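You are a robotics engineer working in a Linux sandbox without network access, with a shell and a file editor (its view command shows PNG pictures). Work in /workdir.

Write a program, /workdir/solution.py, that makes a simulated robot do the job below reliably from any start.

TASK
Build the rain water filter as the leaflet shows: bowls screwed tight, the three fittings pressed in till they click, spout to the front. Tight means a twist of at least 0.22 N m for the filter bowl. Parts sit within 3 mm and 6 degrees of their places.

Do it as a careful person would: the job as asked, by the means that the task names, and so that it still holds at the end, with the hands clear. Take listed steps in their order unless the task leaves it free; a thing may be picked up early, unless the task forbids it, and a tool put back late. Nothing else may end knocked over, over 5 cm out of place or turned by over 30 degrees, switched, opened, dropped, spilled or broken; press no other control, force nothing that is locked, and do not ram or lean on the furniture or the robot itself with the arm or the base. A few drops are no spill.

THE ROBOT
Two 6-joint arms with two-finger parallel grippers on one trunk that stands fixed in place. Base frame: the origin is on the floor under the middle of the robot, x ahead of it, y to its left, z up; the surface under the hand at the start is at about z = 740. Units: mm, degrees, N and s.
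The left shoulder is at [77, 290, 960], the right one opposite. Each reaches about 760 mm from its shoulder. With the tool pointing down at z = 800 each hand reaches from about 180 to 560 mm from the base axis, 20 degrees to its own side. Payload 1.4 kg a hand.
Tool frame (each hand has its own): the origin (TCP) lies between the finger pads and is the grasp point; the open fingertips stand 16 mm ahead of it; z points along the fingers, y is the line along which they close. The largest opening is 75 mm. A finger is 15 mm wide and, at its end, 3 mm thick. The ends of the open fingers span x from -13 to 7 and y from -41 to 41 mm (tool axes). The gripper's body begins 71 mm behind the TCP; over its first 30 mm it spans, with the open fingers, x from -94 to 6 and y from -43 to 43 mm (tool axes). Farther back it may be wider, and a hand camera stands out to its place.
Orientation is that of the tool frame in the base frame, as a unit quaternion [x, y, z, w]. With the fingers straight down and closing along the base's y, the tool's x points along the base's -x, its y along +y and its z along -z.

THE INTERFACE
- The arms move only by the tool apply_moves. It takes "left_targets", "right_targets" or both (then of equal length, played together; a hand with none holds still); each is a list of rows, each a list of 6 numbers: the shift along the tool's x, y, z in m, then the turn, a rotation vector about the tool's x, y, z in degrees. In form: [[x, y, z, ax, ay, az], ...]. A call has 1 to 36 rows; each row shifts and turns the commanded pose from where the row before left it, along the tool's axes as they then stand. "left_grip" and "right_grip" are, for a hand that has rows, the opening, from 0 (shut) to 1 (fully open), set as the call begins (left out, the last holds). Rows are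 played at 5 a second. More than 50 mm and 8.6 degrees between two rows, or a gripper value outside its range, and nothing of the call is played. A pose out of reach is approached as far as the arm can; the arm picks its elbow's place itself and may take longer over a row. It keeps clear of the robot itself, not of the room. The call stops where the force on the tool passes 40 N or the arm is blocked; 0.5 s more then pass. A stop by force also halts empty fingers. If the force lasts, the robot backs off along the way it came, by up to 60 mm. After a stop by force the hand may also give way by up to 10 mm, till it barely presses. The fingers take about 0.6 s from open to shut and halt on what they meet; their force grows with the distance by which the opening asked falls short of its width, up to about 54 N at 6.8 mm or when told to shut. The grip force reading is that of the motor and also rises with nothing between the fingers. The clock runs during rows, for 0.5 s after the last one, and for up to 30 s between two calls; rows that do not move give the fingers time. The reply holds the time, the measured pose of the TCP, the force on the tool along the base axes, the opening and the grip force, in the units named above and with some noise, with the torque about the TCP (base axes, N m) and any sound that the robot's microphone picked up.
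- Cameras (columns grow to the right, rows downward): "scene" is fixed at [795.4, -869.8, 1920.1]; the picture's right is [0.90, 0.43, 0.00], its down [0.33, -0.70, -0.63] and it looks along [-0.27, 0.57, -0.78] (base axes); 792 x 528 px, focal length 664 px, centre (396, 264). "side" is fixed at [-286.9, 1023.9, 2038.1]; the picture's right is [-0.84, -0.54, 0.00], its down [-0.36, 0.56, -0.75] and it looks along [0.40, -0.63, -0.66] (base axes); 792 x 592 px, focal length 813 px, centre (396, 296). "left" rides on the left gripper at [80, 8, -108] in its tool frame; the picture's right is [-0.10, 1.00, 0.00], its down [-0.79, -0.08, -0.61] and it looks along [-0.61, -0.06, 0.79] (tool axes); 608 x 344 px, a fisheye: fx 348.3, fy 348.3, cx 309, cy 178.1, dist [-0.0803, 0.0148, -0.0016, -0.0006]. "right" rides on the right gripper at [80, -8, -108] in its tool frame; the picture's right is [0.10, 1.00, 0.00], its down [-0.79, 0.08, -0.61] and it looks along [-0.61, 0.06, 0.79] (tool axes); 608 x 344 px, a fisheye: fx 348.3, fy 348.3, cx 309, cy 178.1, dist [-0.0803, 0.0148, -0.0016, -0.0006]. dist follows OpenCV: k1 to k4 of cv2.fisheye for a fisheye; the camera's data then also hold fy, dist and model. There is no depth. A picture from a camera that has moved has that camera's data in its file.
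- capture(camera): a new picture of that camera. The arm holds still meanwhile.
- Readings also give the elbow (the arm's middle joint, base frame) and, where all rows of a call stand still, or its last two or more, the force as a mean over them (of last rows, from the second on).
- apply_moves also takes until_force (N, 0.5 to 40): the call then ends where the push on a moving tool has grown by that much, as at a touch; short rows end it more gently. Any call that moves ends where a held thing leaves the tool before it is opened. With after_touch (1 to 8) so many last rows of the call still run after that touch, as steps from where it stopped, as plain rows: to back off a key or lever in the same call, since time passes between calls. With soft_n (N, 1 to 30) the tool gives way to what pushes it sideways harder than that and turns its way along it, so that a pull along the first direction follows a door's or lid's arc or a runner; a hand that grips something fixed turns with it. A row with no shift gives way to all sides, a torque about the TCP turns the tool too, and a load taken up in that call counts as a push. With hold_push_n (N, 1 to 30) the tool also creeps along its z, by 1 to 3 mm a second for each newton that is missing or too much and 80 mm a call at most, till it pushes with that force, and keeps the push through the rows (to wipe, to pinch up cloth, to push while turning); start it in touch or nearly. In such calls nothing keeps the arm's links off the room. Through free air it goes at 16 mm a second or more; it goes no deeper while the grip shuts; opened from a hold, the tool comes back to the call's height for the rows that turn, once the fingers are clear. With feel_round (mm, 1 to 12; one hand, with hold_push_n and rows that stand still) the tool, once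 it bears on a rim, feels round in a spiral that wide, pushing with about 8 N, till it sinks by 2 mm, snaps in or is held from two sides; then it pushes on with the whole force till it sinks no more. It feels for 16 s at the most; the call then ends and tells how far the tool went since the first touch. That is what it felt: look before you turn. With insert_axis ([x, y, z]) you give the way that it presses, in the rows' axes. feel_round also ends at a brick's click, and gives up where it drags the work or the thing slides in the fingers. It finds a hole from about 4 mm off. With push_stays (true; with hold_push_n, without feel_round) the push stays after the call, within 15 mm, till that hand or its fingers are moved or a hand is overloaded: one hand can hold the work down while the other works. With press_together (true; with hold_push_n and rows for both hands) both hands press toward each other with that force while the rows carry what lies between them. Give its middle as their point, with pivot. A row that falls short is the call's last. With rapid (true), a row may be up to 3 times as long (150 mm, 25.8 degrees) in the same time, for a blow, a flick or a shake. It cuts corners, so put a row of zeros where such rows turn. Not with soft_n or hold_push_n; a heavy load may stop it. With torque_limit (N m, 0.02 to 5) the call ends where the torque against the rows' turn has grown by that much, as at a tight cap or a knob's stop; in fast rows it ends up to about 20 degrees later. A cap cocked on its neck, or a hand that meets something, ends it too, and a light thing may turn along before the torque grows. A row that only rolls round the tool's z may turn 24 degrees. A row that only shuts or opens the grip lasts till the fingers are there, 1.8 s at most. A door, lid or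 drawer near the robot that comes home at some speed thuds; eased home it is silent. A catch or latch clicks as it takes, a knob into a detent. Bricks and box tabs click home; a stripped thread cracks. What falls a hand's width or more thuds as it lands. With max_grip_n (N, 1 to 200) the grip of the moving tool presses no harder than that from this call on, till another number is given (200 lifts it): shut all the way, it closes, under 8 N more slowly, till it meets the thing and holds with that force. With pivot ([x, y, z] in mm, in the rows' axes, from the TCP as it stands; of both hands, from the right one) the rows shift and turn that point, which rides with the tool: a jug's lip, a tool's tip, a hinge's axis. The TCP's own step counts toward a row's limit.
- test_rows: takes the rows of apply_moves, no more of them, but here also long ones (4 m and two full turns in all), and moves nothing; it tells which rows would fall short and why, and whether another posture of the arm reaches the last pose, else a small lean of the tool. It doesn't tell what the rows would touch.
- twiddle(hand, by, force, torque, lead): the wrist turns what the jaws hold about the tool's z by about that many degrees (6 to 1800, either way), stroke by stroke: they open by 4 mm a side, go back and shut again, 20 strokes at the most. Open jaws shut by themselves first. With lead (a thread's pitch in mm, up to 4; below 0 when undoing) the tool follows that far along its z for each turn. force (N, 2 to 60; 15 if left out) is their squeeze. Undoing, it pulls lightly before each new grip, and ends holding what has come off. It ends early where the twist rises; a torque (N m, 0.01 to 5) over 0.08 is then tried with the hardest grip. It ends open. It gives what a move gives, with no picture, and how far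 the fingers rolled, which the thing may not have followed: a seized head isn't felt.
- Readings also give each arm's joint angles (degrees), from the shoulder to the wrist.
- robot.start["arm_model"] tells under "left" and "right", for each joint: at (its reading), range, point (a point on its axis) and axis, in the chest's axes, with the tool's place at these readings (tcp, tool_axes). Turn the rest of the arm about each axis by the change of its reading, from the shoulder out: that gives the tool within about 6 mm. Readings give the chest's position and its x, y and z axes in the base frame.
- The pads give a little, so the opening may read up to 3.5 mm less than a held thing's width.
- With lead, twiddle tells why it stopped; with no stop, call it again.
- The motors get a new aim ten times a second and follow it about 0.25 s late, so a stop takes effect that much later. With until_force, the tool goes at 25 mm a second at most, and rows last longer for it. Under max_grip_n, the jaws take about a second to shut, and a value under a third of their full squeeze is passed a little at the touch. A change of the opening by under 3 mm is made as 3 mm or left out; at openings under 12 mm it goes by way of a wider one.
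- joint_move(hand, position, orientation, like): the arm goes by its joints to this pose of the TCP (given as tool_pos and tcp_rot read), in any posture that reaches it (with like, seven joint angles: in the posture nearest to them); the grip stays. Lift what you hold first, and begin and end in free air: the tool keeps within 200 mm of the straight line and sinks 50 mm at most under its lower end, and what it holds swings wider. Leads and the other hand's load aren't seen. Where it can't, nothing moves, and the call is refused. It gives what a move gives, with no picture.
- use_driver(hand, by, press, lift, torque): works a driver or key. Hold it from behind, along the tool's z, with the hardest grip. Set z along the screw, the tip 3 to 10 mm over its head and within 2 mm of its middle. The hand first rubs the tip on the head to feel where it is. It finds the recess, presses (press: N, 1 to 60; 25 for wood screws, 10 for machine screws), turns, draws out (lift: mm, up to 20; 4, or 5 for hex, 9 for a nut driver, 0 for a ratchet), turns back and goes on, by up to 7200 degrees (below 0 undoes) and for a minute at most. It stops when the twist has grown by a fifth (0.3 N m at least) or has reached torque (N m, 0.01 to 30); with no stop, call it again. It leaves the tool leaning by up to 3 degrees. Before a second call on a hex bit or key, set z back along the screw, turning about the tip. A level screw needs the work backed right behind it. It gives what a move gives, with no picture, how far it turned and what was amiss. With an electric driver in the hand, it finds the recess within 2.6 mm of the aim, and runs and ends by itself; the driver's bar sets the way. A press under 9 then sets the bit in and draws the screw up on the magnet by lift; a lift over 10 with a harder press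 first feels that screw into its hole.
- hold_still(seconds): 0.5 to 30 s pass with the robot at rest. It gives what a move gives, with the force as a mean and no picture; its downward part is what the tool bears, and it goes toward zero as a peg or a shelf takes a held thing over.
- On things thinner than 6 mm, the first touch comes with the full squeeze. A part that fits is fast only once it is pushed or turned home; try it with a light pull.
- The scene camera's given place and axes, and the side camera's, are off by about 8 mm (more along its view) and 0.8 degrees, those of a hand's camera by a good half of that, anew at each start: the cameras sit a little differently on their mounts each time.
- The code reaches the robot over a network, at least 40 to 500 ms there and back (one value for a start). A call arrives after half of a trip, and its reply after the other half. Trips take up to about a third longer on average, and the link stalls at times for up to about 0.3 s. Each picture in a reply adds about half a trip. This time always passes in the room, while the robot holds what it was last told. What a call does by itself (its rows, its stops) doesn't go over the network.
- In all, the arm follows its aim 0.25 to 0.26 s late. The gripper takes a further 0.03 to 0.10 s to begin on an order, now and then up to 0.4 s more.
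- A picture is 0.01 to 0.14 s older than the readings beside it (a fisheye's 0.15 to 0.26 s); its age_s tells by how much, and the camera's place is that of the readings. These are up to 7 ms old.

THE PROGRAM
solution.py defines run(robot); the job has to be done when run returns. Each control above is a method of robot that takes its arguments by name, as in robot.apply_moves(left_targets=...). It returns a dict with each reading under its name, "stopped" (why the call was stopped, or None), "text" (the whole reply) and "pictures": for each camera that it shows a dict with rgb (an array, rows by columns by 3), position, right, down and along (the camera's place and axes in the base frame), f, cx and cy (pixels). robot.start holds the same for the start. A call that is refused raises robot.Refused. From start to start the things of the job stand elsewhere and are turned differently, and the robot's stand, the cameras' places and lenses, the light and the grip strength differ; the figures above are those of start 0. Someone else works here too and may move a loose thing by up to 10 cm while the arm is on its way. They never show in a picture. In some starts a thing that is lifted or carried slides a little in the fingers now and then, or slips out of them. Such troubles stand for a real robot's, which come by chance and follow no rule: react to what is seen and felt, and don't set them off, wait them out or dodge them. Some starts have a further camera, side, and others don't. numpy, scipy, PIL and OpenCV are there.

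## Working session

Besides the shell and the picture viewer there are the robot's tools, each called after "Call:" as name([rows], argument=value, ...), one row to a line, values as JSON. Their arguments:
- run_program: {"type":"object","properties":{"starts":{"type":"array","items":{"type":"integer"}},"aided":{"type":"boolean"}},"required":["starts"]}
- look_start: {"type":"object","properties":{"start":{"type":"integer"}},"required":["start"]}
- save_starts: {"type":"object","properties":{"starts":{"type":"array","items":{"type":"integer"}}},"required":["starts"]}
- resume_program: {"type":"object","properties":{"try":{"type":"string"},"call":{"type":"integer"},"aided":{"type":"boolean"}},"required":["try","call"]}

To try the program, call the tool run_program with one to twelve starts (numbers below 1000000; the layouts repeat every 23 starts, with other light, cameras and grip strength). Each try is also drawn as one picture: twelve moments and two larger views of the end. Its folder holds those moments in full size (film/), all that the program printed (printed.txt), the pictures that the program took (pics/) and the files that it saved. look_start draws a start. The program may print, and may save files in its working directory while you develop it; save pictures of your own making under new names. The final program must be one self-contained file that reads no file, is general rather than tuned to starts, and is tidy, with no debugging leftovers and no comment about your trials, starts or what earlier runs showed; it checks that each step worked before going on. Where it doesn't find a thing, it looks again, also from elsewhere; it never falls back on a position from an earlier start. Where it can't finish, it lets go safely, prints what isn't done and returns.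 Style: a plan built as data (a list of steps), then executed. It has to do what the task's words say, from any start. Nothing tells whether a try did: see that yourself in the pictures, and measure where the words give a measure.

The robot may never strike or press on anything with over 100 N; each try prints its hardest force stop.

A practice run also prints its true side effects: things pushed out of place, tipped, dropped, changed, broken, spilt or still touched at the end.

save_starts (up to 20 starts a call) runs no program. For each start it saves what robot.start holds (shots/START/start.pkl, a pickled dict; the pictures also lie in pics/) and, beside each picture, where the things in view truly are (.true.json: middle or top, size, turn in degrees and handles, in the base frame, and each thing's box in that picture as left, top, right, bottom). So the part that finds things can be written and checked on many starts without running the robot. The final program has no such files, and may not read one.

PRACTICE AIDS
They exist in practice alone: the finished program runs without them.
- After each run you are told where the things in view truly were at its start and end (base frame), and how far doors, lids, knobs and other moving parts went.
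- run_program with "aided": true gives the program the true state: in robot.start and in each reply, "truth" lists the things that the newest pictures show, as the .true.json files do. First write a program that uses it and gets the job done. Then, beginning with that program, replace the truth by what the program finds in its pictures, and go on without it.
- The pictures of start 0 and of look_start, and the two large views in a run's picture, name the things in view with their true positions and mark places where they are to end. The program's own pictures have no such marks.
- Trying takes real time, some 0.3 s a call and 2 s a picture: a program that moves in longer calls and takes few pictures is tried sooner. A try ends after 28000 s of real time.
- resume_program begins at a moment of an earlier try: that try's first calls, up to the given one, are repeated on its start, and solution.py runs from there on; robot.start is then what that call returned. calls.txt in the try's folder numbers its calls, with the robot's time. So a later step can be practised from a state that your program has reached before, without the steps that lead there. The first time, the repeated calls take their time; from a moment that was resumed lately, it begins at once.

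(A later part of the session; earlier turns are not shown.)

Call:
run_program(starts=[1012,1013,1014,1015,1016,1017,1018,1019])

```text
start 1012: the program ran to its end; ended at 2117 s after 792 calls; force stops 0; side effects: none; picture: runs/047_start1012/film.png
truly, at the start (base frame, mm): rubber seal middle [299.0, 64.0, 759.0], turned -92.0 degrees; pleated cartridge middle [530.0, 156.0, 781.0], turned 78.0 degrees; rubber seal middle [296.0, -26.0, 759.0], turned -92.0 degrees; carbon cartridge middle [361.0, 315.0, 781.0], turned 136.0 degrees; rubber seal middle [294.0, -116.0, 759.0], turned -92.0 degrees; resin cartridge middle [436.0, 246.0, 781.0], turned 62.0 degrees; filter bowl middle [601.0, -443.0, 789.0], turned -98.0 degrees; filter bowl middle [482.0, -536.0, 789.0], turned -75.0 degrees; filter bowl middle [404.0, -423.0, 768.0], turned 73.0 degrees; hose tail middle [416.0, -16.0, 750.0], turned -96.0 degrees; pressure gauge middle [592.0, -252.0, 760.0], turned 150.0 degrees; outlet spout middle [302.0, -389.0, 775.0], turned -9.0 degrees; seal rest middle [296.0, -26.0, 748.0], turned -92.0 degrees; fittings holder middle [282.0, -307.0, 751.0], turned -69.0 degrees
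truly, at the end (base frame, mm): rubber seal middle [489.0, -55.0, 775.0], turned -170.0 degrees; pleated cartridge middle [490.0, -56.0, 813.0], turned 56.0 degrees; rubber seal middle [490.0, -150.0, 775.0], turned 32.0 degrees; carbon cartridge middle [489.0, -150.0, 813.0], turned 20.0 degrees; rubber seal middle [490.0, -245.0, 775.0], turned -178.0 degrees; resin cartridge middle [489.0, -245.0, 813.0], turned -8.0 degrees; filter bowl middle [490.0, -150.0, 827.0], turned -114.0 degrees; filter bowl middle [490.0, -55.0, 827.0], turned -92.0 degrees; filter bowl middle [490.0, -245.0, 827.0], turned 169.0 degrees; hose tail middle [490.0, 57.0, 798.0], turned 147.0 degrees; pressure gauge middle [490.0, 10.0, 794.0], turned -163.0 degrees; outlet spout middle [469.0, -318.0, 800.0], turned -90.0 degrees; fittings holder middle [283.0, -307.0, 751.0], turned -68.0 degrees
Trouble: the gauge is not where it was.
Trouble: the gauge is not where it was.
Trouble: the gauge is not where it was.
Trouble: the fingers have not got the gauge.
The filter is built.

start 1013: the program ran to its end; ended at 1637 s after 746 calls; force stops 0; side effects: none; picture: runs/047_start1013/film.png
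truly, at the start (base frame, mm): rubber seal middle [332.0, 123.0, 759.0], turned -80.0 degrees; pleated cartridge middle [598.0, 166.0, 781.0], turned -166.0 degrees; rubber seal middle [348.0, 35.0, 759.0], turned -80.0 degrees; carbon cartridge middle [502.0, 228.0, 781.0], turned 58.0 degrees; rubber seal middle [364.0, -54.0, 759.0], turned -80.0 degrees; resin cartridge middle [365.0, 237.0, 781.0], turned 167.0 degrees; filter bowl middle [677.0, -335.0, 768.0], turned -106.0 degrees; filter bowl middle [484.0, -554.0, 768.0], turned -132.0 degrees; filter bowl middle [569.0, -439.0, 768.0], turned 176.0 degrees; hose tail middle [305.0, -297.0, 750.0], turned -23.0 degrees; pressure gauge middle [465.0, -49.0, 760.0], turned 119.0 degrees; outlet spout middle [387.0, -412.0, 775.0], turned -25.0 degrees; seal rest middle [348.0, 35.0, 748.0], turned -80.0 degrees; fittings holder middle [390.0, -327.0, 751.0], turned -85.0 degrees
truly, at the end (base frame, mm): rubber seal middle [539.0, -55.0, 775.0], turned -176.0 degrees; pleated cartridge middle [539.0, -55.0, 813.0], turned 164.0 degrees; rubber seal middle [540.0, -149.0, 775.0], turned 179.0 degrees; carbon cartridge middle [540.0, -150.0, 813.0], turned -2.0 degrees; rubber seal middle [539.0, -245.0, 775.0], turned 174.0 degrees; resin cartridge middle [540.0, -244.0, 813.0], turned 120.0 degrees; filter bowl middle [540.0, -245.0, 827.0], turned -141.0 degrees; filter bowl middle [540.0, -55.0, 827.0], turned 169.0 degrees; filter bowl middle [540.0, -150.0, 827.0], turned -101.0 degrees; hose tail middle [540.0, 57.0, 798.0], turned 105.0 degrees; pressure gauge middle [540.0, 10.0, 794.0], turned 71.0 degrees; outlet spout middle [519.0, -318.0, 800.0], turned -89.0 degrees; fittings holder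 middle [390.0, -327.0, 751.0], turned -85.0 degrees
The filter is built.

start 1014: the program ran to its end; ended at 1851 s after 748 calls; force stops 0; side effects: none; picture: runs/047_start1014/film.png
truly, at the start (base frame, mm): rubber seal middle [288.0, 83.0, 759.0], turned -69.0 degrees; pleated cartridge middle [257.0, 271.0, 781.0], turned -137.0 degrees; rubber seal middle [320.0, -1.0, 759.0], turned -69.0 degrees; carbon cartridge middle [362.0, 410.0, 781.0], turned 48.0 degrees; rubber seal middle [353.0, -85.0, 759.0], turned -69.0 degrees; resin cartridge middle [554.0, 236.0, 781.0], turned 150.0 degrees; filter bowl middle [527.0, -386.0, 789.0], turned -117.0 degrees; filter bowl middle [481.0, -516.0, 789.0], turned -51.0 degrees; filter bowl middle [365.0, -418.0, 789.0], turned -78.0 degrees; hose tail middle [567.0, -117.0, 750.0], turned -56.0 degrees; pressure gauge middle [605.0, -211.0, 760.0], turned 176.0 degrees; outlet spout middle [262.0, -349.0, 748.0], turned 57.0 degrees; fittings holder middle [320.0, -260.0, 751.0], turned -90.0 degrees; seal rest middle [320.0, -1.0, 748.0], turned -69.0 degrees
truly, at the end (base frame, mm): rubber seal middle [490.0, -4.0, 775.0], turned 67.0 degrees; pleated cartridge middle [489.0, -5.0, 813.0], turned -87.0 degrees; rubber seal middle [490.0, -99.0, 775.0], turned -175.0 degrees; carbon cartridge middle [490.0, -100.0, 813.0], turned 47.0 degrees; rubber seal middle [489.0, -195.0, 775.0], turned 179.0 degrees; resin cartridge middle [490.0, -196.0, 813.0], turned 97.0 degrees; filter bowl middle [490.0, -100.0, 827.0], turned -131.0 degrees; filter bowl middle [490.0, -195.0, 827.0], turned -56.0 degrees; filter bowl middle [490.0, -5.0, 827.0], turned -1.0 degrees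; hose tail middle [490.0, 107.0, 798.0], turned 144.0 degrees; pressure gauge middle [490.0, 60.0, 794.0], turned 92.0 degrees; outlet spout middle [469.0, -268.0, 800.0], turned -89.0 degrees; fittings holder middle [320.0, -260.0, 751.0], turned -90.0 degrees
Trouble: the seal is not where it was.
Trouble: the hose tail is not where it was.
The filter is built.

start 1015: the program ran to its end; ended at 1596 s after 737 calls; force stops 0; side effects: none; picture: runs/047_start1015/film.png
truly, at the start (base frame, mm): rubber seal middle [307.0, 69.0, 759.0], turned -91.0 degrees; pleated cartridge middle [343.0, 227.0, 781.0], turned 33.0 degrees; rubber seal middle [306.0, -21.0, 759.0], turned -91.0 degrees; carbon cartridge middle [512.0, 236.0, 781.0], turned -149.0 degrees; rubber seal middle [304.0, -111.0, 759.0], turned -91.0 degrees; resin cartridge middle [615.0, 51.0, 781.0], turned -35.0 degrees; filter bowl middle [597.0, -422.0, 789.0], turned -84.0 degrees; filter bowl middle [567.0, -514.0, 768.0], turned -160.0 degrees; filter bowl middle [463.0, -410.0, 768.0], turned -70.0 degrees; hose tail middle [447.0, -43.0, 750.0], turned -55.0 degrees; pressure gauge middle [473.0, -201.0, 760.0], turned 135.0 degrees; outlet spout middle [330.0, -402.0, 748.0], turned -58.0 degrees; fittings holder middle [370.0, -310.0, 751.0], turned -90.0 degrees; seal rest middle [306.0, -21.0, 748.0], turned -91.0 degrees
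truly, at the end (base frame, mm): rubber seal middle [541.0, -55.0, 775.0], turned 52.0 degrees; pleated cartridge middle [540.0, -55.0, 813.0], turned -1.0 degrees; rubber seal middle [540.0, -150.0, 775.0], turned -175.0 degrees; carbon cartridge middle [540.0, -150.0, 813.0], turned -166.0 degrees; rubber seal middle [540.0, -245.0, 775.0], turned 176.0 degrees; resin cartridge middle [540.0, -244.0, 813.0], turned -50.0 degrees; filter bowl middle [540.0, -55.0, 827.0], turned -90.0 degrees; filter bowl middle [540.0, -245.0, 827.0], turned -107.0 degrees; filter bowl middle [540.0, -150.0, 827.0], turned 171.0 degrees; hose tail middle [540.0, 57.0, 798.0], turned -133.0 degrees; pressure gauge middle [540.0, 10.0, 794.0], turned 72.0 degrees; outlet spout middle [519.0, -319.0, 800.0], turned -88.0 degrees; fittings holder middle [371.0, -310.0, 751.0], turned -89.0 degrees
The filter is built.

start 1016: the program ran to its end; ended at 2018 s after 794 calls; force stops 0; side effects: none; picture: runs/047_start1016/film.png
truly, at the start (base frame, mm): rubber seal middle [387.0, 92.0, 759.0], turned -97.0 degrees; pleated cartridge middle [673.0, 112.0, 781.0], turned -40.0 degrees; rubber seal middle [376.0, 2.0, 759.0], turned -97.0 degrees; carbon cartridge middle [607.0, 300.0, 781.0], turned 99.0 degrees; rubber seal middle [364.0, -87.0, 759.0], turned -97.0 degrees; resin cartridge middle [581.0, 203.0, 781.0], turned -2.0 degrees; filter bowl middle [605.0, -423.0, 789.0], turned -76.0 degrees; filter bowl middle [422.0, -547.0, 789.0], turned -91.0 degrees; filter bowl middle [487.0, -449.0, 768.0], turned -4.0 degrees; hose tail middle [312.0, -261.0, 750.0], turned -76.0 degrees; pressure gauge middle [293.0, -218.0, 760.0], turned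 -70.0 degrees; outlet spout middle [368.0, -398.0, 775.0], turned -28.0 degrees; fittings holder middle [376.0, -314.0, 751.0], turned -88.0 degrees; seal rest middle [376.0, 2.0, 748.0], turned -97.0 degrees; leaflet middle [766.0, -228.0, 873.0], turned -94.0 degrees
truly, at the end (base frame, mm): rubber seal middle [540.0, -55.0, 775.0], turned -104.0 degrees; pleated cartridge middle [539.0, -55.0, 813.0], turned -61.0 degrees; rubber seal middle [539.0, -150.0, 775.0], turned -110.0 degrees; carbon cartridge middle [539.0, -150.0, 813.0], turned 82.0 degrees; rubber seal middle [540.0, -245.0, 775.0], turned 178.0 degrees; resin cartridge middle [540.0, -245.0, 813.0], turned -56.0 degrees; filter bowl middle [540.0, -150.0, 827.0], turned -89.0 degrees; filter bowl middle [540.0, -55.0, 827.0], turned -104.0 degrees; filter bowl middle [540.0, -245.0, 827.0], turned 175.0 degrees; hose tail middle [540.0, 57.0, 798.0], turned 174.0 degrees; pressure gauge middle [540.0, 10.0, 794.0], turned -74.0 degrees; outlet spout middle [519.0, -318.0, 800.0], turned -90.0 degrees; fittings holder middle [376.0, -314.0, 751.0], turned -88.0 degrees
The filter is built.

start 1017: the program ran to its end; ended at 1974 s after 855 calls; force stops 0; side effects: none; picture: runs/047_start1017/film.png
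truly, at the start (base frame, mm): rubber seal middle [307.0, 184.0, 759.0], turned -103.0 degrees; pleated cartridge middle [616.0, 183.0, 781.0], turned -6.0 degrees; rubber seal middle [288.0, 96.0, 759.0], turned -103.0 degrees; carbon cartridge middle [494.0, 346.0, 781.0], turned 59.0 degrees; rubber seal middle [268.0, 8.0, 759.0], turned -103.0 degrees; resin cartridge middle [393.0, 334.0, 781.0], turned 2.0 degrees; filter bowl middle [518.0, -267.0, 789.0], turned -96.0 degrees; filter bowl middle [473.0, -389.0, 768.0], turned -21.0 degrees; filter bowl middle [427.0, -270.0, 768.0], turned 76.0 degrees; hose tail middle [404.0, 148.0, 750.0], turned 154.0 degrees; pressure gauge middle [346.0, -380.0, 760.0], turned 142.0 degrees; outlet spout middle [245.0, -225.0, 748.0], turned 51.0 degrees; fittings holder middle [320.0, -160.0, 751.0], turned -90.0 degrees; seal rest middle [288.0, 96.0, 748.0], turned -103.0 degrees
truly, at the end (base frame, mm): rubber seal middle [490.0, 0.0, 775.0], turned 119.0 degrees; pleated cartridge middle [490.0, 95.0, 813.0], turned -15.0 degrees; rubber seal middle [490.0, -95.0, 775.0], turned -140.0 degrees; carbon cartridge middle [491.0, 0.0, 813.0], turned 4.0 degrees; rubber seal middle [490.0, 95.0, 775.0], turned -30.0 degrees; resin cartridge middle [489.0, -95.0, 813.0], turned 20.0 degrees; filter bowl middle [490.0, 95.0, 827.0], turned -110.0 degrees; filter bowl middle [490.0, -95.0, 827.0], turned 177.0 degrees; filter bowl middle [490.0, 0.0, 827.0], turned 167.0 degrees; hose tail middle [490.0, 207.0, 798.0], turned 89.0 degrees; pressure gauge middle [490.0, 160.0, 794.0], turned 11.0 degrees; outlet spout middle [469.0, -168.0, 800.0], turned -89.0 degrees; fittings holder middle [320.0, -160.0,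 751.0], turned -90.0 degrees; seal rest middle [288.0, 95.0, 748.0], turned -103.0 degrees
The filter is built.

start 1018: the program ran to its end; ended at 1816 s after 830 calls; force stops 0; side effects: none; picture: runs/047_start1018/film.png
truly, at the start (base frame, mm): rubber seal middle [354.0, 119.0, 759.0], turned -96.0 degrees; pleated cartridge middle [436.0, 133.0, 781.0], turned -56.0 degrees; rubber seal middle [346.0, 29.0, 759.0], turned -96.0 degrees; carbon cartridge middle [638.0, 327.0, 781.0], turned 20.0 degrees; rubber seal middle [337.0, -60.0, 759.0], turned -96.0 degrees; resin cartridge middle [519.0, 297.0, 781.0], turned 95.0 degrees; filter bowl middle [589.0, -384.0, 789.0], turned -106.0 degrees; filter bowl middle [539.0, -529.0, 789.0], turned -85.0 degrees; filter bowl middle [469.0, -364.0, 768.0], turned 158.0 degrees; hose tail middle [441.0, -10.0, 750.0], turned 83.0 degrees; pressure gauge middle [654.0, -303.0, 760.0], turned 154.0 degrees; outlet spout middle [343.0, -327.0, 775.0], turned -31.0 degrees; seal rest middle [346.0, 29.0, 748.0], turned -96.0 degrees; fittings holder middle [355.0, -243.0, 751.0], turned -91.0 degrees
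truly, at the end (base frame, mm): rubber seal middle [540.0, -195.0, 775.0], turned -138.0 degrees; pleated cartridge middle [540.0, -6.0, 813.0], turned -78.0 degrees; rubber seal middle [540.0, -5.0, 775.0], turned 51.0 degrees; carbon cartridge middle [540.0, -100.0, 813.0], turned -24.0 degrees; rubber seal middle [540.0, -100.0, 775.0], turned 43.0 degrees; resin cartridge middle [540.0, -195.0, 813.0], turned 25.0 degrees; filter bowl middle [540.0, -5.0, 827.0], turned -113.0 degrees; filter bowl middle [540.0, -100.0, 827.0], turned -95.0 degrees; filter bowl middle [540.0, -195.0, 827.0], turned -89.0 degrees; hose tail middle [540.0, 107.0, 798.0], turned 87.0 degrees; pressure gauge middle [540.0, 60.0, 794.0], turned -174.0 degrees; outlet spout middle [519.0, -268.0, 800.0], turned -89.0 degrees; fittings holder middle [356.0, -243.0, 751.0], turned -90.0 degrees
The filter is built.

start 1019: the program ran to its end; ended at 1805 s after 755 calls; force stops 0; side effects: none; picture: runs/047_start1019/film.png
truly, at the start (base frame, mm): rubber seal middle [268.0, 176.0, 759.0], turned -83.0 degrees; pleated cartridge middle [455.0, 228.0, 781.0], turned -114.0 degrees; rubber seal middle [280.0, 87.0, 759.0], turned -83.0 degrees; carbon cartridge middle [585.0, 170.0, 781.0], turned 162.0 degrees; rubber seal middle [291.0, -2.0, 759.0], turned -83.0 degrees; resin cartridge middle [564.0, 9.0, 781.0], turned 42.0 degrees; filter bowl middle [530.0, -380.0, 789.0], turned -90.0 degrees; filter bowl middle [493.0, -494.0, 768.0], turned 143.0 degrees; filter bowl middle [446.0, -376.0, 768.0], turned 72.0 degrees; hose tail middle [588.0, -404.0, 750.0], turned -126.0 degrees; pressure gauge middle [371.0, -507.0, 760.0], turned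 -54.0 degrees; outlet spout middle [377.0, -307.0, 748.0], turned 82.0 degrees; fittings holder middle [320.0, -260.0, 751.0], turned -90.0 degrees; seal rest middle [280.0, 87.0, 748.0], turned -83.0 degrees
truly, at the end (base frame, mm): rubber seal middle [490.0, -100.0, 775.0], turned -122.0 degrees; pleated cartridge middle [489.0, -5.0, 813.0], turned -150.0 degrees; rubber seal middle [491.0, -195.0, 775.0], turned -131.0 degrees; carbon cartridge middle [490.0, -101.0, 813.0], turned 133.0 degrees; rubber seal middle [490.0, -5.0, 775.0], turned -21.0 degrees; resin cartridge middle [490.0, -196.0, 813.0], turned 23.0 degrees; filter bowl middle [490.0, -5.0, 827.0], turned -104.0 degrees; filter bowl middle [490.0, -195.0, 827.0], turned -100.0 degrees; filter bowl middle [490.0, -100.0, 827.0], turned 170.0 degrees; hose tail middle [490.0, 107.0, 798.0], turned -156.0 degrees; pressure gauge middle [490.0, 60.0, 794.0], turned -93.0 degrees; outlet spout middle [469.0, -269.0, 800.0], turned -88.0 degrees; fittings holder middle [320.0, -260.0, 751.0], turned -90.0 degrees
Trouble: something has moved near the bowl.
The filter is built.
```

```bash
cd /workdir; cmp solution.py dev/final_v1.py && echo same; ls runs/047_start1012 | head; head -5 runs/047_start1012/calls.txt | cut -c1-250; tail -12 runs/047_start1012/calls.txt | cut -c1-250; cat runs/047_start1012/printed.txt; ls runs/047_start1012/film | head -20
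```

```text
same
calls.txt
film
film.png
pics
printed.txt
solution.py
1 5.7 s apply_moves
2 9.1 s apply_moves
3 9.5 s capture
4 12.7 s apply_moves
5 13.2 s capture
781 2089.4 s apply_moves
782 2090.8 s apply_moves
783 2093.3 s apply_moves
784 2095.6 s apply_moves
785 2097.7 s apply_moves
786 2100.0 s apply_moves
787 2102.6 s apply_moves
788 2103.9 s apply_moves
789 2106.1 s apply_moves
790 2107.6 s apply_moves
791 2111.2 s apply_moves
792 2117.2 s apply_moves
Trouble: the gauge is not where it was.
Trouble: the gauge is not where it was.
Trouble: the gauge is not where it was.
Trouble: the fingers have not got the gauge.
The filter is built.
00_0s.png
01_53s.png
02_95s.png
03_192s.png
04_328s.png
05_509s.png
06_712s.png
07_981s.png
08_1209s.png
09_1495s.png
10_1751s.png
11_2117s.png
```

View /workdir/runs/047_start1012/film.png

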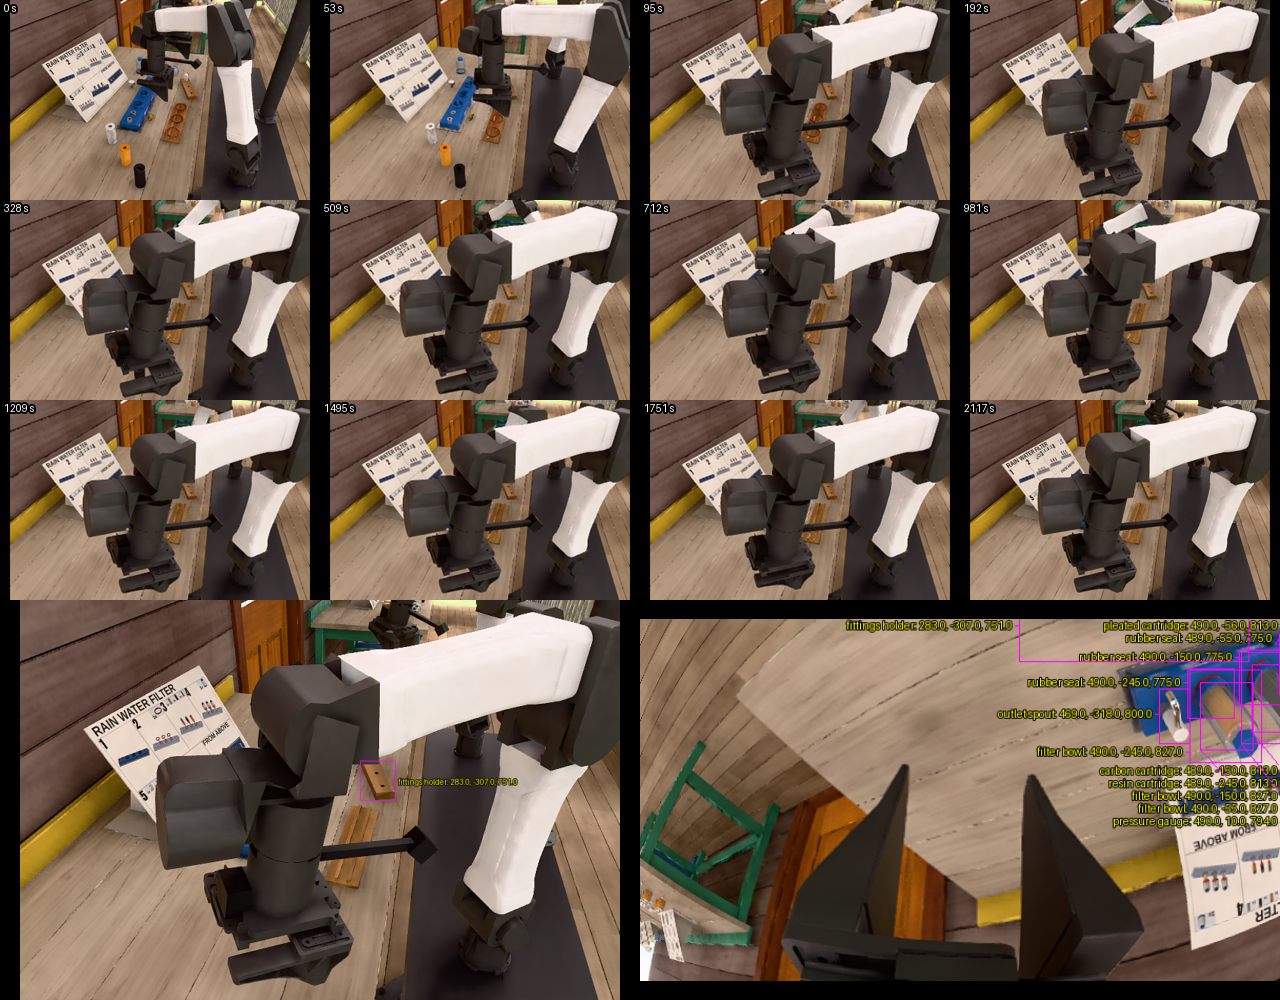

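Call:
run_program(starts=[1020,1021,1022,1023,1024,1025,1026,1027])

```text
start 1020: the program ran to its end; ended at 2027 s after 778 calls; force stops 0; side effects: none; picture: runs/048_start1020/film.png
truly, at the start (base frame, mm): rubber seal middle [320.0, 222.0, 759.0], turned -82.0 degrees; pleated cartridge middle [427.0, 255.0, 781.0], turned 169.0 degrees; rubber seal middle [333.0, 133.0, 759.0], turned -82.0 degrees; carbon cartridge middle [496.0, 363.0, 781.0], turned 34.0 degrees; rubber seal middle [347.0, 44.0, 759.0], turned -82.0 degrees; resin cartridge middle [555.0, 263.0, 781.0], turned 17.0 degrees; filter bowl middle [600.0, -338.0, 789.0], turned -80.0 degrees; filter bowl middle [637.0, -439.0, 768.0], turned 168.0 degrees; filter bowl middle [465.0, -327.0, 789.0], turned -79.0 degrees; hose tail middle [427.0, 83.0, 750.0], turned 24.0 degrees; pressure gauge middle [607.0, -233.0, 760.0], turned -47.0 degrees; outlet spout middle [393.0, -408.0, 748.0], turned 163.0 degrees; seal rest middle [333.0, 133.0, 748.0], turned -82.0 degrees; fittings holder middle [370.0, -210.0, 751.0], turned -90.0 degrees
truly, at the end (base frame, mm): rubber seal middle [540.0, 45.0, 775.0], turned -65.0 degrees; pleated cartridge middle [539.0, 45.0, 813.0], turned 146.0 degrees; rubber seal middle [540.0, -50.0, 775.0], turned -97.0 degrees; carbon cartridge middle [540.0, -50.0, 813.0], turned 8.0 degrees; rubber seal middle [540.0, -145.0, 775.0], turned -179.0 degrees; resin cartridge middle [540.0, -146.0, 813.0], turned 7.0 degrees; filter bowl middle [540.0, -50.0, 827.0], turned -85.0 degrees; filter bowl middle [540.0, -145.0, 827.0], turned -100.0 degrees; filter bowl middle [540.0, 45.0, 827.0], turned -89.0 degrees; hose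 tail middle [540.0, 157.0, 798.0], turned 152.0 degrees; pressure gauge middle [540.0, 110.0, 794.0], turned -131.0 degrees; outlet spout middle [519.0, -218.0, 800.0], turned -89.0 degrees; fittings holder middle [370.0, -210.0, 751.0], turned -90.0 degrees; seal rest middle [333.0, 134.0, 748.0], turned -82.0 degrees
The filter is built.

start 1021: the program ran to its end; ended at 1980 s after 825 calls; force stops 0; side effects: none; picture: runs/048_start1021/film.png
truly, at the start (base frame, mm): rubber seal middle [349.0, 260.0, 759.0], turned -76.0 degrees; pleated cartridge middle [629.0, 204.0, 781.0], turned -161.0 degrees; rubber seal middle [370.0, 173.0, 759.0], turned -76.0 degrees; carbon cartridge middle [395.0, 371.0, 781.0], turned -39.0 degrees; rubber seal middle [392.0, 85.0, 759.0], turned -76.0 degrees; resin cartridge middle [547.0, 248.0, 781.0], turned 117.0 degrees; filter bowl middle [635.0, -348.0, 789.0], turned -108.0 degrees; filter bowl middle [550.0, -492.0, 768.0], turned 92.0 degrees; filter bowl middle [461.0, -358.0, 768.0], turned 19.0 degrees; hose tail middle [435.0, -141.0, 750.0], turned -5.0 degrees; pressure gauge middle [636.0, 2.0, 760.0], turned 97.0 degrees; outlet spout middle [377.0, -227.0, 748.0], turned -21.0 degrees; seal rest middle [370.0, 173.0, 748.0], turned -76.0 degrees; fittings holder middle [359.0, -132.0, 751.0], turned -57.0 degrees
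truly, at the end (base frame, mm): rubber seal middle [540.0, 46.0, 775.0], turned 121.0 degrees; pleated cartridge middle [539.0, 45.0, 813.0], turned -170.0 degrees; rubber seal middle [540.0, -50.0, 775.0], turned -106.0 degrees; carbon cartridge middle [540.0, -51.0, 813.0], turned -25.0 degrees; rubber seal middle [540.0, -145.0, 775.0], turned -108.0 degrees; resin cartridge middle [539.0, -145.0, 813.0], turned 72.0 degrees; filter bowl middle [540.0, 45.0, 827.0], turned -105.0 degrees; filter bowl middle [540.0, -50.0, 827.0], turned 170.0 degrees; filter bowl middle [540.0, -145.0, 827.0], turned 179.0 degrees; hose tail middle [540.0, 157.0, 798.0], turned 33.0 degrees; pressure gauge middle [540.0, 110.0, 794.0], turned 28.0 degrees; outlet spout middle [519.0, -218.0, 800.0], turned -91.0 degrees; seal rest middle [369.0, 172.0, 748.0], turned -76.0 degrees; fittings holder middle [361.0, -132.0, 751.0], turned -56.0 degrees
Trouble: something is in the way of the right arm.
Trouble: the bowl has shifted in the hand.
The filter is built.

start 1022: the program ran to its end; ended at 1755 s after 784 calls; force stops 0; side effects: none; picture: runs/048_start1022/film.png
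truly, at the start (base frame, mm): rubber seal middle [324.0, 44.0, 759.0], turned -72.0 degrees; pleated cartridge middle [415.0, 252.0, 781.0], turned 2.0 degrees; rubber seal middle [352.0, -42.0, 759.0], turned -72.0 degrees; carbon cartridge middle [588.0, 147.0, 781.0], turned 14.0 degrees; rubber seal middle [375.0, -127.0, 759.0], turned -73.0 degrees; resin cartridge middle [498.0, 183.0, 781.0], turned 99.0 degrees; filter bowl middle [648.0, -452.0, 789.0], turned -110.0 degrees; filter bowl middle [418.0, -594.0, 768.0], turned 74.0 degrees; filter bowl middle [478.0, -488.0, 768.0], turned 1.0 degrees; hose tail middle [429.0, -231.0, 750.0], turned 11.0 degrees; pressure gauge middle [429.0, -130.0, 765.0], turned -9.0 degrees; outlet spout middle [314.0, -452.0, 748.0], turned 70.0 degrees; seal rest middle [352.0, -42.0, 748.0], turned -72.0 degrees; fittings holder middle [370.0, -360.0, 751.0], turned -90.0 degrees
truly, at the end (base frame, mm): rubber seal middle [540.0, -199.0, 775.0], turned -179.0 degrees; pleated cartridge middle [540.0, -106.0, 813.0], turned 27.0 degrees; rubber seal middle [539.0, -105.0, 775.0], turned 28.0 degrees; carbon cartridge middle [540.0, -200.0, 813.0], turned -24.0 degrees; rubber seal middle [539.0, -295.0, 775.0], turned -86.0 degrees; resin cartridge middle [539.0, -295.0, 813.0], turned 57.0 degrees; filter bowl middle [540.0, -105.0, 827.0], turned -124.0 degrees; filter bowl middle [540.0, -200.0, 827.0], turned 168.0 degrees; filter bowl middle [540.0, -295.0, 827.0], turned 127.0 degrees; hose tail middle [540.0, 7.0, 798.0], turned -110.0 degrees; pressure gauge middle [540.0, -40.0, 794.0], turned -92.0 degrees; outlet spout middle [519.0, -368.0, 800.0], turned -89.0 degrees; fittings holder middle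 [370.0, -360.0, 751.0], turned -90.0 degrees
Trouble: the bowl is not where it was.
The filter is built.

start 1023: the program ran to its end; ended at 2067 s after 940 calls; force stops 0; side effects: none; picture: runs/048_start1023/film.png
truly, at the start (base frame, mm): rubber seal middle [367.0, 146.0, 759.0], turned -92.0 degrees; pleated cartridge middle [676.0, -75.0, 781.0], turned 164.0 degrees; rubber seal middle [363.0, 56.0, 759.0], turned -92.0 degrees; carbon cartridge middle [532.0, 248.0, 781.0], turned -25.0 degrees; rubber seal middle [360.0, -34.0, 759.0], turned -92.0 degrees; resin cartridge middle [664.0, 205.0, 781.0], turned 124.0 degrees; filter bowl middle [689.0, -369.0, 789.0], turned -93.0 degrees; filter bowl middle [487.0, -499.0, 789.0], turned -67.0 degrees; filter bowl middle [464.0, -349.0, 789.0], turned -69.0 degrees; hose tail middle [393.0, -146.0, 750.0], turned -103.0 degrees; pressure gauge middle [478.0, -121.0, 760.0], turned -107.0 degrees; outlet spout middle [356.0, -307.0, 764.0], turned 59.0 degrees; fittings holder middle [365.0, -231.0, 751.0], turned -80.0 degrees; seal rest middle [363.0, 56.0, 748.0], turned -92.0 degrees
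truly, at the end (base frame, mm): rubber seal middle [590.0, -6.0, 775.0], turned -88.0 degrees; pleated cartridge middle [589.0, -5.0, 813.0], turned 172.0 degrees; rubber seal middle [590.0, -100.0, 775.0], turned -35.0 degrees; carbon cartridge middle [590.0, -101.0, 813.0], turned -69.0 degrees; rubber seal middle [590.0, -195.0, 775.0], turned 168.0 degrees; resin cartridge middle [589.0, -195.0, 813.0], turned 60.0 degrees; filter bowl middle [590.0, -195.0, 827.0], turned -107.0 degrees; filter bowl middle [590.0, -5.0, 827.0], turned -150.0 degrees; filter bowl middle [590.0, -100.0, 827.0], turned -95.0 degrees; hose tail middle [590.0, 107.0, 798.0], turned -115.0 degrees; pressure gauge middle [590.0, 60.0, 794.0], turned -122.0 degrees; outlet spout middle [569.0, -268.0, 800.0], turned -89.0 degrees; fittings holder middle [366.0, -230.0, 751.0], turned -80.0 degrees
Trouble: the bowl is not where it was.
Trouble: something is in the way of the right arm.
The filter is built.

start 1024: the program ran to its end; ended at 2011 s after 856 calls; force stops 0; side effects: none; picture: runs/048_start1024/film.png
truly, at the start (base frame, mm): rubber seal middle [377.0, 103.0, 759.0], turned -98.0 degrees; pleated cartridge middle [399.0, 339.0, 781.0], turned 105.0 degrees; rubber seal middle [365.0, 14.0, 759.0], turned -98.0 degrees; carbon cartridge middle [446.0, 267.0, 781.0], turned 148.0 degrees; rubber seal middle [353.0, -75.0, 759.0], turned -98.0 degrees; resin cartridge middle [553.0, 176.0, 781.0], turned 9.0 degrees; filter bowl middle [635.0, -375.0, 768.0], turned 178.0 degrees; filter bowl middle [548.0, -497.0, 768.0], turned 1.0 degrees; filter bowl middle [423.0, -426.0, 789.0], turned -81.0 degrees; hose tail middle [565.0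, -135.0, 750.0], turned -8.0 degrees; pressure gauge middle [251.0, -270.0, 760.0], turned 121.0 degrees; outlet spout middle [397.0, -310.0, 748.0], turned 97.0 degrees; seal rest middle [365.0, 14.0, 748.0], turned -98.0 degrees; fittings holder middle [320.0, -260.0, 751.0], turned -90.0 degrees
truly, at the end (base frame, mm): rubber seal middle [490.0, -195.0, 775.0], turned -127.0 degrees; pleated cartridge middle [490.0, -5.0, 813.0], turned 97.0 degrees; rubber seal middle [491.0, -5.0, 775.0], turned -15.0 degrees; carbon cartridge middle [490.0, -100.0, 813.0], turned 155.0 degrees; rubber seal middle [490.0, -100.0, 775.0], turned 38.0 degrees; resin cartridge middle [489.0, -195.0, 813.0], turned -44.0 degrees; filter bowl middle [490.0, -100.0, 827.0], turned 81.0 degrees; filter bowl middle [490.0, -195.0, 827.0], turned 135.0 degrees; filter bowl middle [490.0, -5.0, 827.0], turned -96.0 degrees; hose tail middle [490.0, 107.0, 798.0], turned -179.0 degrees; pressure gauge middle [490.0, 60.0, 794.0], turned 145.0 degrees; outlet spout middle [469.0, -267.0, 800.0], turned -92.0 degrees; fittings holder middle [320.0, -260.0, 751.0], turned -90.0 degrees
Trouble: the bowl is not where it was.
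Trouble: the bowl has shifted in the hand.
The filter is built.

start 1025: the program ran to its end; ended at 1828 s after 818 calls; force stops 0; side effects: none; picture: runs/048_start1025/film.png
truly, at the start (base frame, mm): rubber seal middle [292.0, 122.0, 759.0], turned -87.0 degrees; pleated cartridge middle [538.0, 212.0, 781.0], turned 41.0 degrees; rubber seal middle [297.0, 32.0, 759.0], turned -87.0 degrees; carbon cartridge middle [630.0, 287.0, 781.0], turned 23.0 degrees; rubber seal middle [302.0, -58.0, 759.0], turned -87.0 degrees; resin cartridge middle [435.0, 291.0, 781.0], turned 178.0 degrees; filter bowl middle [544.0, -361.0, 789.0], turned -78.0 degrees; filter bowl middle [518.0, -472.0, 789.0], turned -86.0 degrees; filter bowl middle [439.0, -372.0, 789.0], turned -80.0 degrees; hose tail middle [371.0, -49.0, 750.0], turned 73.0 degrees; pressure gauge middle [561.0, -573.0, 760.0], turned -165.0 degrees; outlet spout middle [310.0, -301.0, 775.0], turned -28.0 degrees; fittings holder middle [317.0, -217.0, 751.0], turned -88.0 degrees; seal rest middle [297.0, 32.0, 748.0], turned -87.0 degrees; leaflet middle [712.0, -153.0, 873.0], turned -92.0 degrees
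truly, at the end (base frame, mm): rubber seal middle [490.0, -100.0, 775.0], turned -157.0 degrees; pleated cartridge middle [490.0, -5.0, 813.0], turned 156.0 degrees; rubber seal middle [490.0, -5.0, 775.0], turned -20.0 degrees; carbon cartridge middle [491.0, -100.0, 813.0], turned -22.0 degrees; rubber seal middle [490.0, -196.0, 775.0], turned 14.0 degrees; resin cartridge middle [490.0, -195.0, 813.0], turned -177.0 degrees; filter bowl middle [490.0, -100.0, 827.0], turned -92.0 degrees; filter bowl middle [490.0, -195.0, 827.0], turned -97.0 degrees; filter bowl middle [490.0, -5.0, 827.0], turned 1.0 degrees; hose tail middle [490.0, 107.0, 798.0], turned 77.0 degrees; pressure gauge middle [490.0, 60.0, 794.0], turned -139.0 degrees; outlet spout middle [469.0, -268.0, 800.0], turned -91.0 degrees; fittings holder middle [318.0, -217.0, 751.0], turned -87.0 degrees
Trouble: the right arm was stopped: stopped in row 6 (right hand): the held thing left the tool; the commanded pose is now the measured one.
The filter is built.

start 1026: the program ran to its end; ended at 1765 s after 760 calls; force stops 0; side effects: none; picture: runs/048_start1026/film.png
truly, at the start (base frame, mm): rubber seal middle [427.0, 297.0, 759.0], turned -90.0 degrees; pleated cartridge middle [706.0, 181.0, 781.0], turned 39.0 degrees; rubber seal middle [427.0, 207.0, 759.0], turned -90.0 degrees; carbon cartridge middle [541.0, 280.0, 781.0], turned -132.0 degrees; rubber seal middle [426.0, 117.0, 759.0], turned -90.0 degrees; resin cartridge middle [301.0, 233.0, 781.0], turned -104.0 degrees; filter bowl middle [614.0, -342.0, 789.0], turned -87.0 degrees; filter bowl middle [496.0, -453.0, 789.0], turned -125.0 degrees; filter bowl middle [488.0, -346.0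, 789.0], turned -63.0 degrees; hose tail middle [295.0, -286.0, 750.0], turned -49.0 degrees; pressure gauge middle [466.0, -18.0, 760.0], turned -30.0 degrees; outlet spout middle [387.0, -347.0, 775.0], turned -26.0 degrees; fittings holder middle [392.0, -262.0, 751.0], turned -86.0 degrees; seal rest middle [427.0, 207.0, 748.0], turned -90.0 degrees
truly, at the end (base frame, mm): rubber seal middle [540.0, 45.0, 775.0], turned 121.0 degrees; pleated cartridge middle [539.0, 45.0, 813.0], turned 31.0 degrees; rubber seal middle [540.0, -50.0, 775.0], turned -145.0 degrees; carbon cartridge middle [540.0, -50.0, 813.0], turned -158.0 degrees; rubber seal middle [539.0, -145.0, 775.0], turned -113.0 degrees; resin cartridge middle [540.0, -145.0, 813.0], turned -143.0 degrees; filter bowl middle [540.0, -145.0, 827.0], turned -94.0 degrees; filter bowl middle [540.0, 45.0, 827.0], turned -144.0 degrees; filter bowl middle [540.0, -50.0, 827.0], turned -74.0 degrees; hose tail middle [540.0, 157.0, 798.0], turned 33.0 degrees; pressure gauge middle [540.0, 110.0, 794.0], turned -116.0 degrees; outlet spout middle [519.0, -218.0, 800.0], turned -89.0 degrees; fittings holder middle [392.0, -263.0, 751.0], turned -86.0 degrees; seal rest middle [426.0, 206.0, 748.0], turned -91.0 degrees
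The filter is built.

start 1027: the program ran to its end; ended at 1701 s after 816 calls; force stops 0; side effects: none; picture: runs/048_start1027/film.png
truly, at the start (base frame, mm): rubber seal middle [347.0, 179.0, 759.0], turned -93.0 degrees; pleated cartridge middle [557.0, 286.0, 781.0], turned -129.0 degrees; rubber seal middle [342.0, 89.0, 759.0], turned -93.0 degrees; carbon cartridge middle [643.0, 39.0, 781.0], turned 12.0 degrees; rubber seal middle [337.0, -1.0, 759.0], turned -93.0 degrees; resin cartridge middle [511.0, 202.0, 781.0], turned -12.0 degrees; filter bowl middle [609.0, -352.0, 789.0], turned -54.0 degrees; filter bowl middle [492.0, -526.0, 789.0], turned -60.0 degrees; filter bowl middle [469.0, -406.0, 789.0], turned -90.0 degrees; hose tail middle [434.0, 126.0, 750.0], turned 136.0 degrees; pressure gauge middle [295.0, -410.0, 760.0], turned 17.0 degrees; outlet spout middle [447.0, -297.0, 748.0], turned 33.0 degrees; seal rest middle [342.0, 89.0, 748.0], turned -93.0 degrees; fittings holder middle [370.0, -260.0, 751.0], turned -90.0 degrees
truly, at the end (base frame, mm): rubber seal middle [539.0, -5.0, 775.0], turned 129.0 degrees; pleated cartridge middle [539.0, -5.0, 813.0], turned -169.0 degrees; rubber seal middle [540.0, -100.0, 775.0], turned -146.0 degrees; carbon cartridge middle [539.0, -100.0, 813.0], turned -2.0 degrees; rubber seal middle [540.0, -195.0, 775.0], turned 170.0 degrees; resin cartridge middle [541.0, -195.0, 813.0], turned -48.0 degrees; filter bowl middle [540.0, -195.0, 827.0], turned -66.0 degrees; filter bowl middle [540.0, -100.0, 827.0], turned -73.0 degrees; filter bowl middle [540.0, -5.0, 827.0], turned -109.0 degrees; hose tail middle [540.0, 107.0, 798.0], turned 102.0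 degrees; pressure gauge middle [540.0, 60.0, 794.0], turned 89.0 degrees; outlet spout middle [519.0, -268.0, 800.0], turned -90.0 degrees; fittings holder middle [370.0, -260.0, 751.0], turned -90.0 degrees
The filter is built.
```

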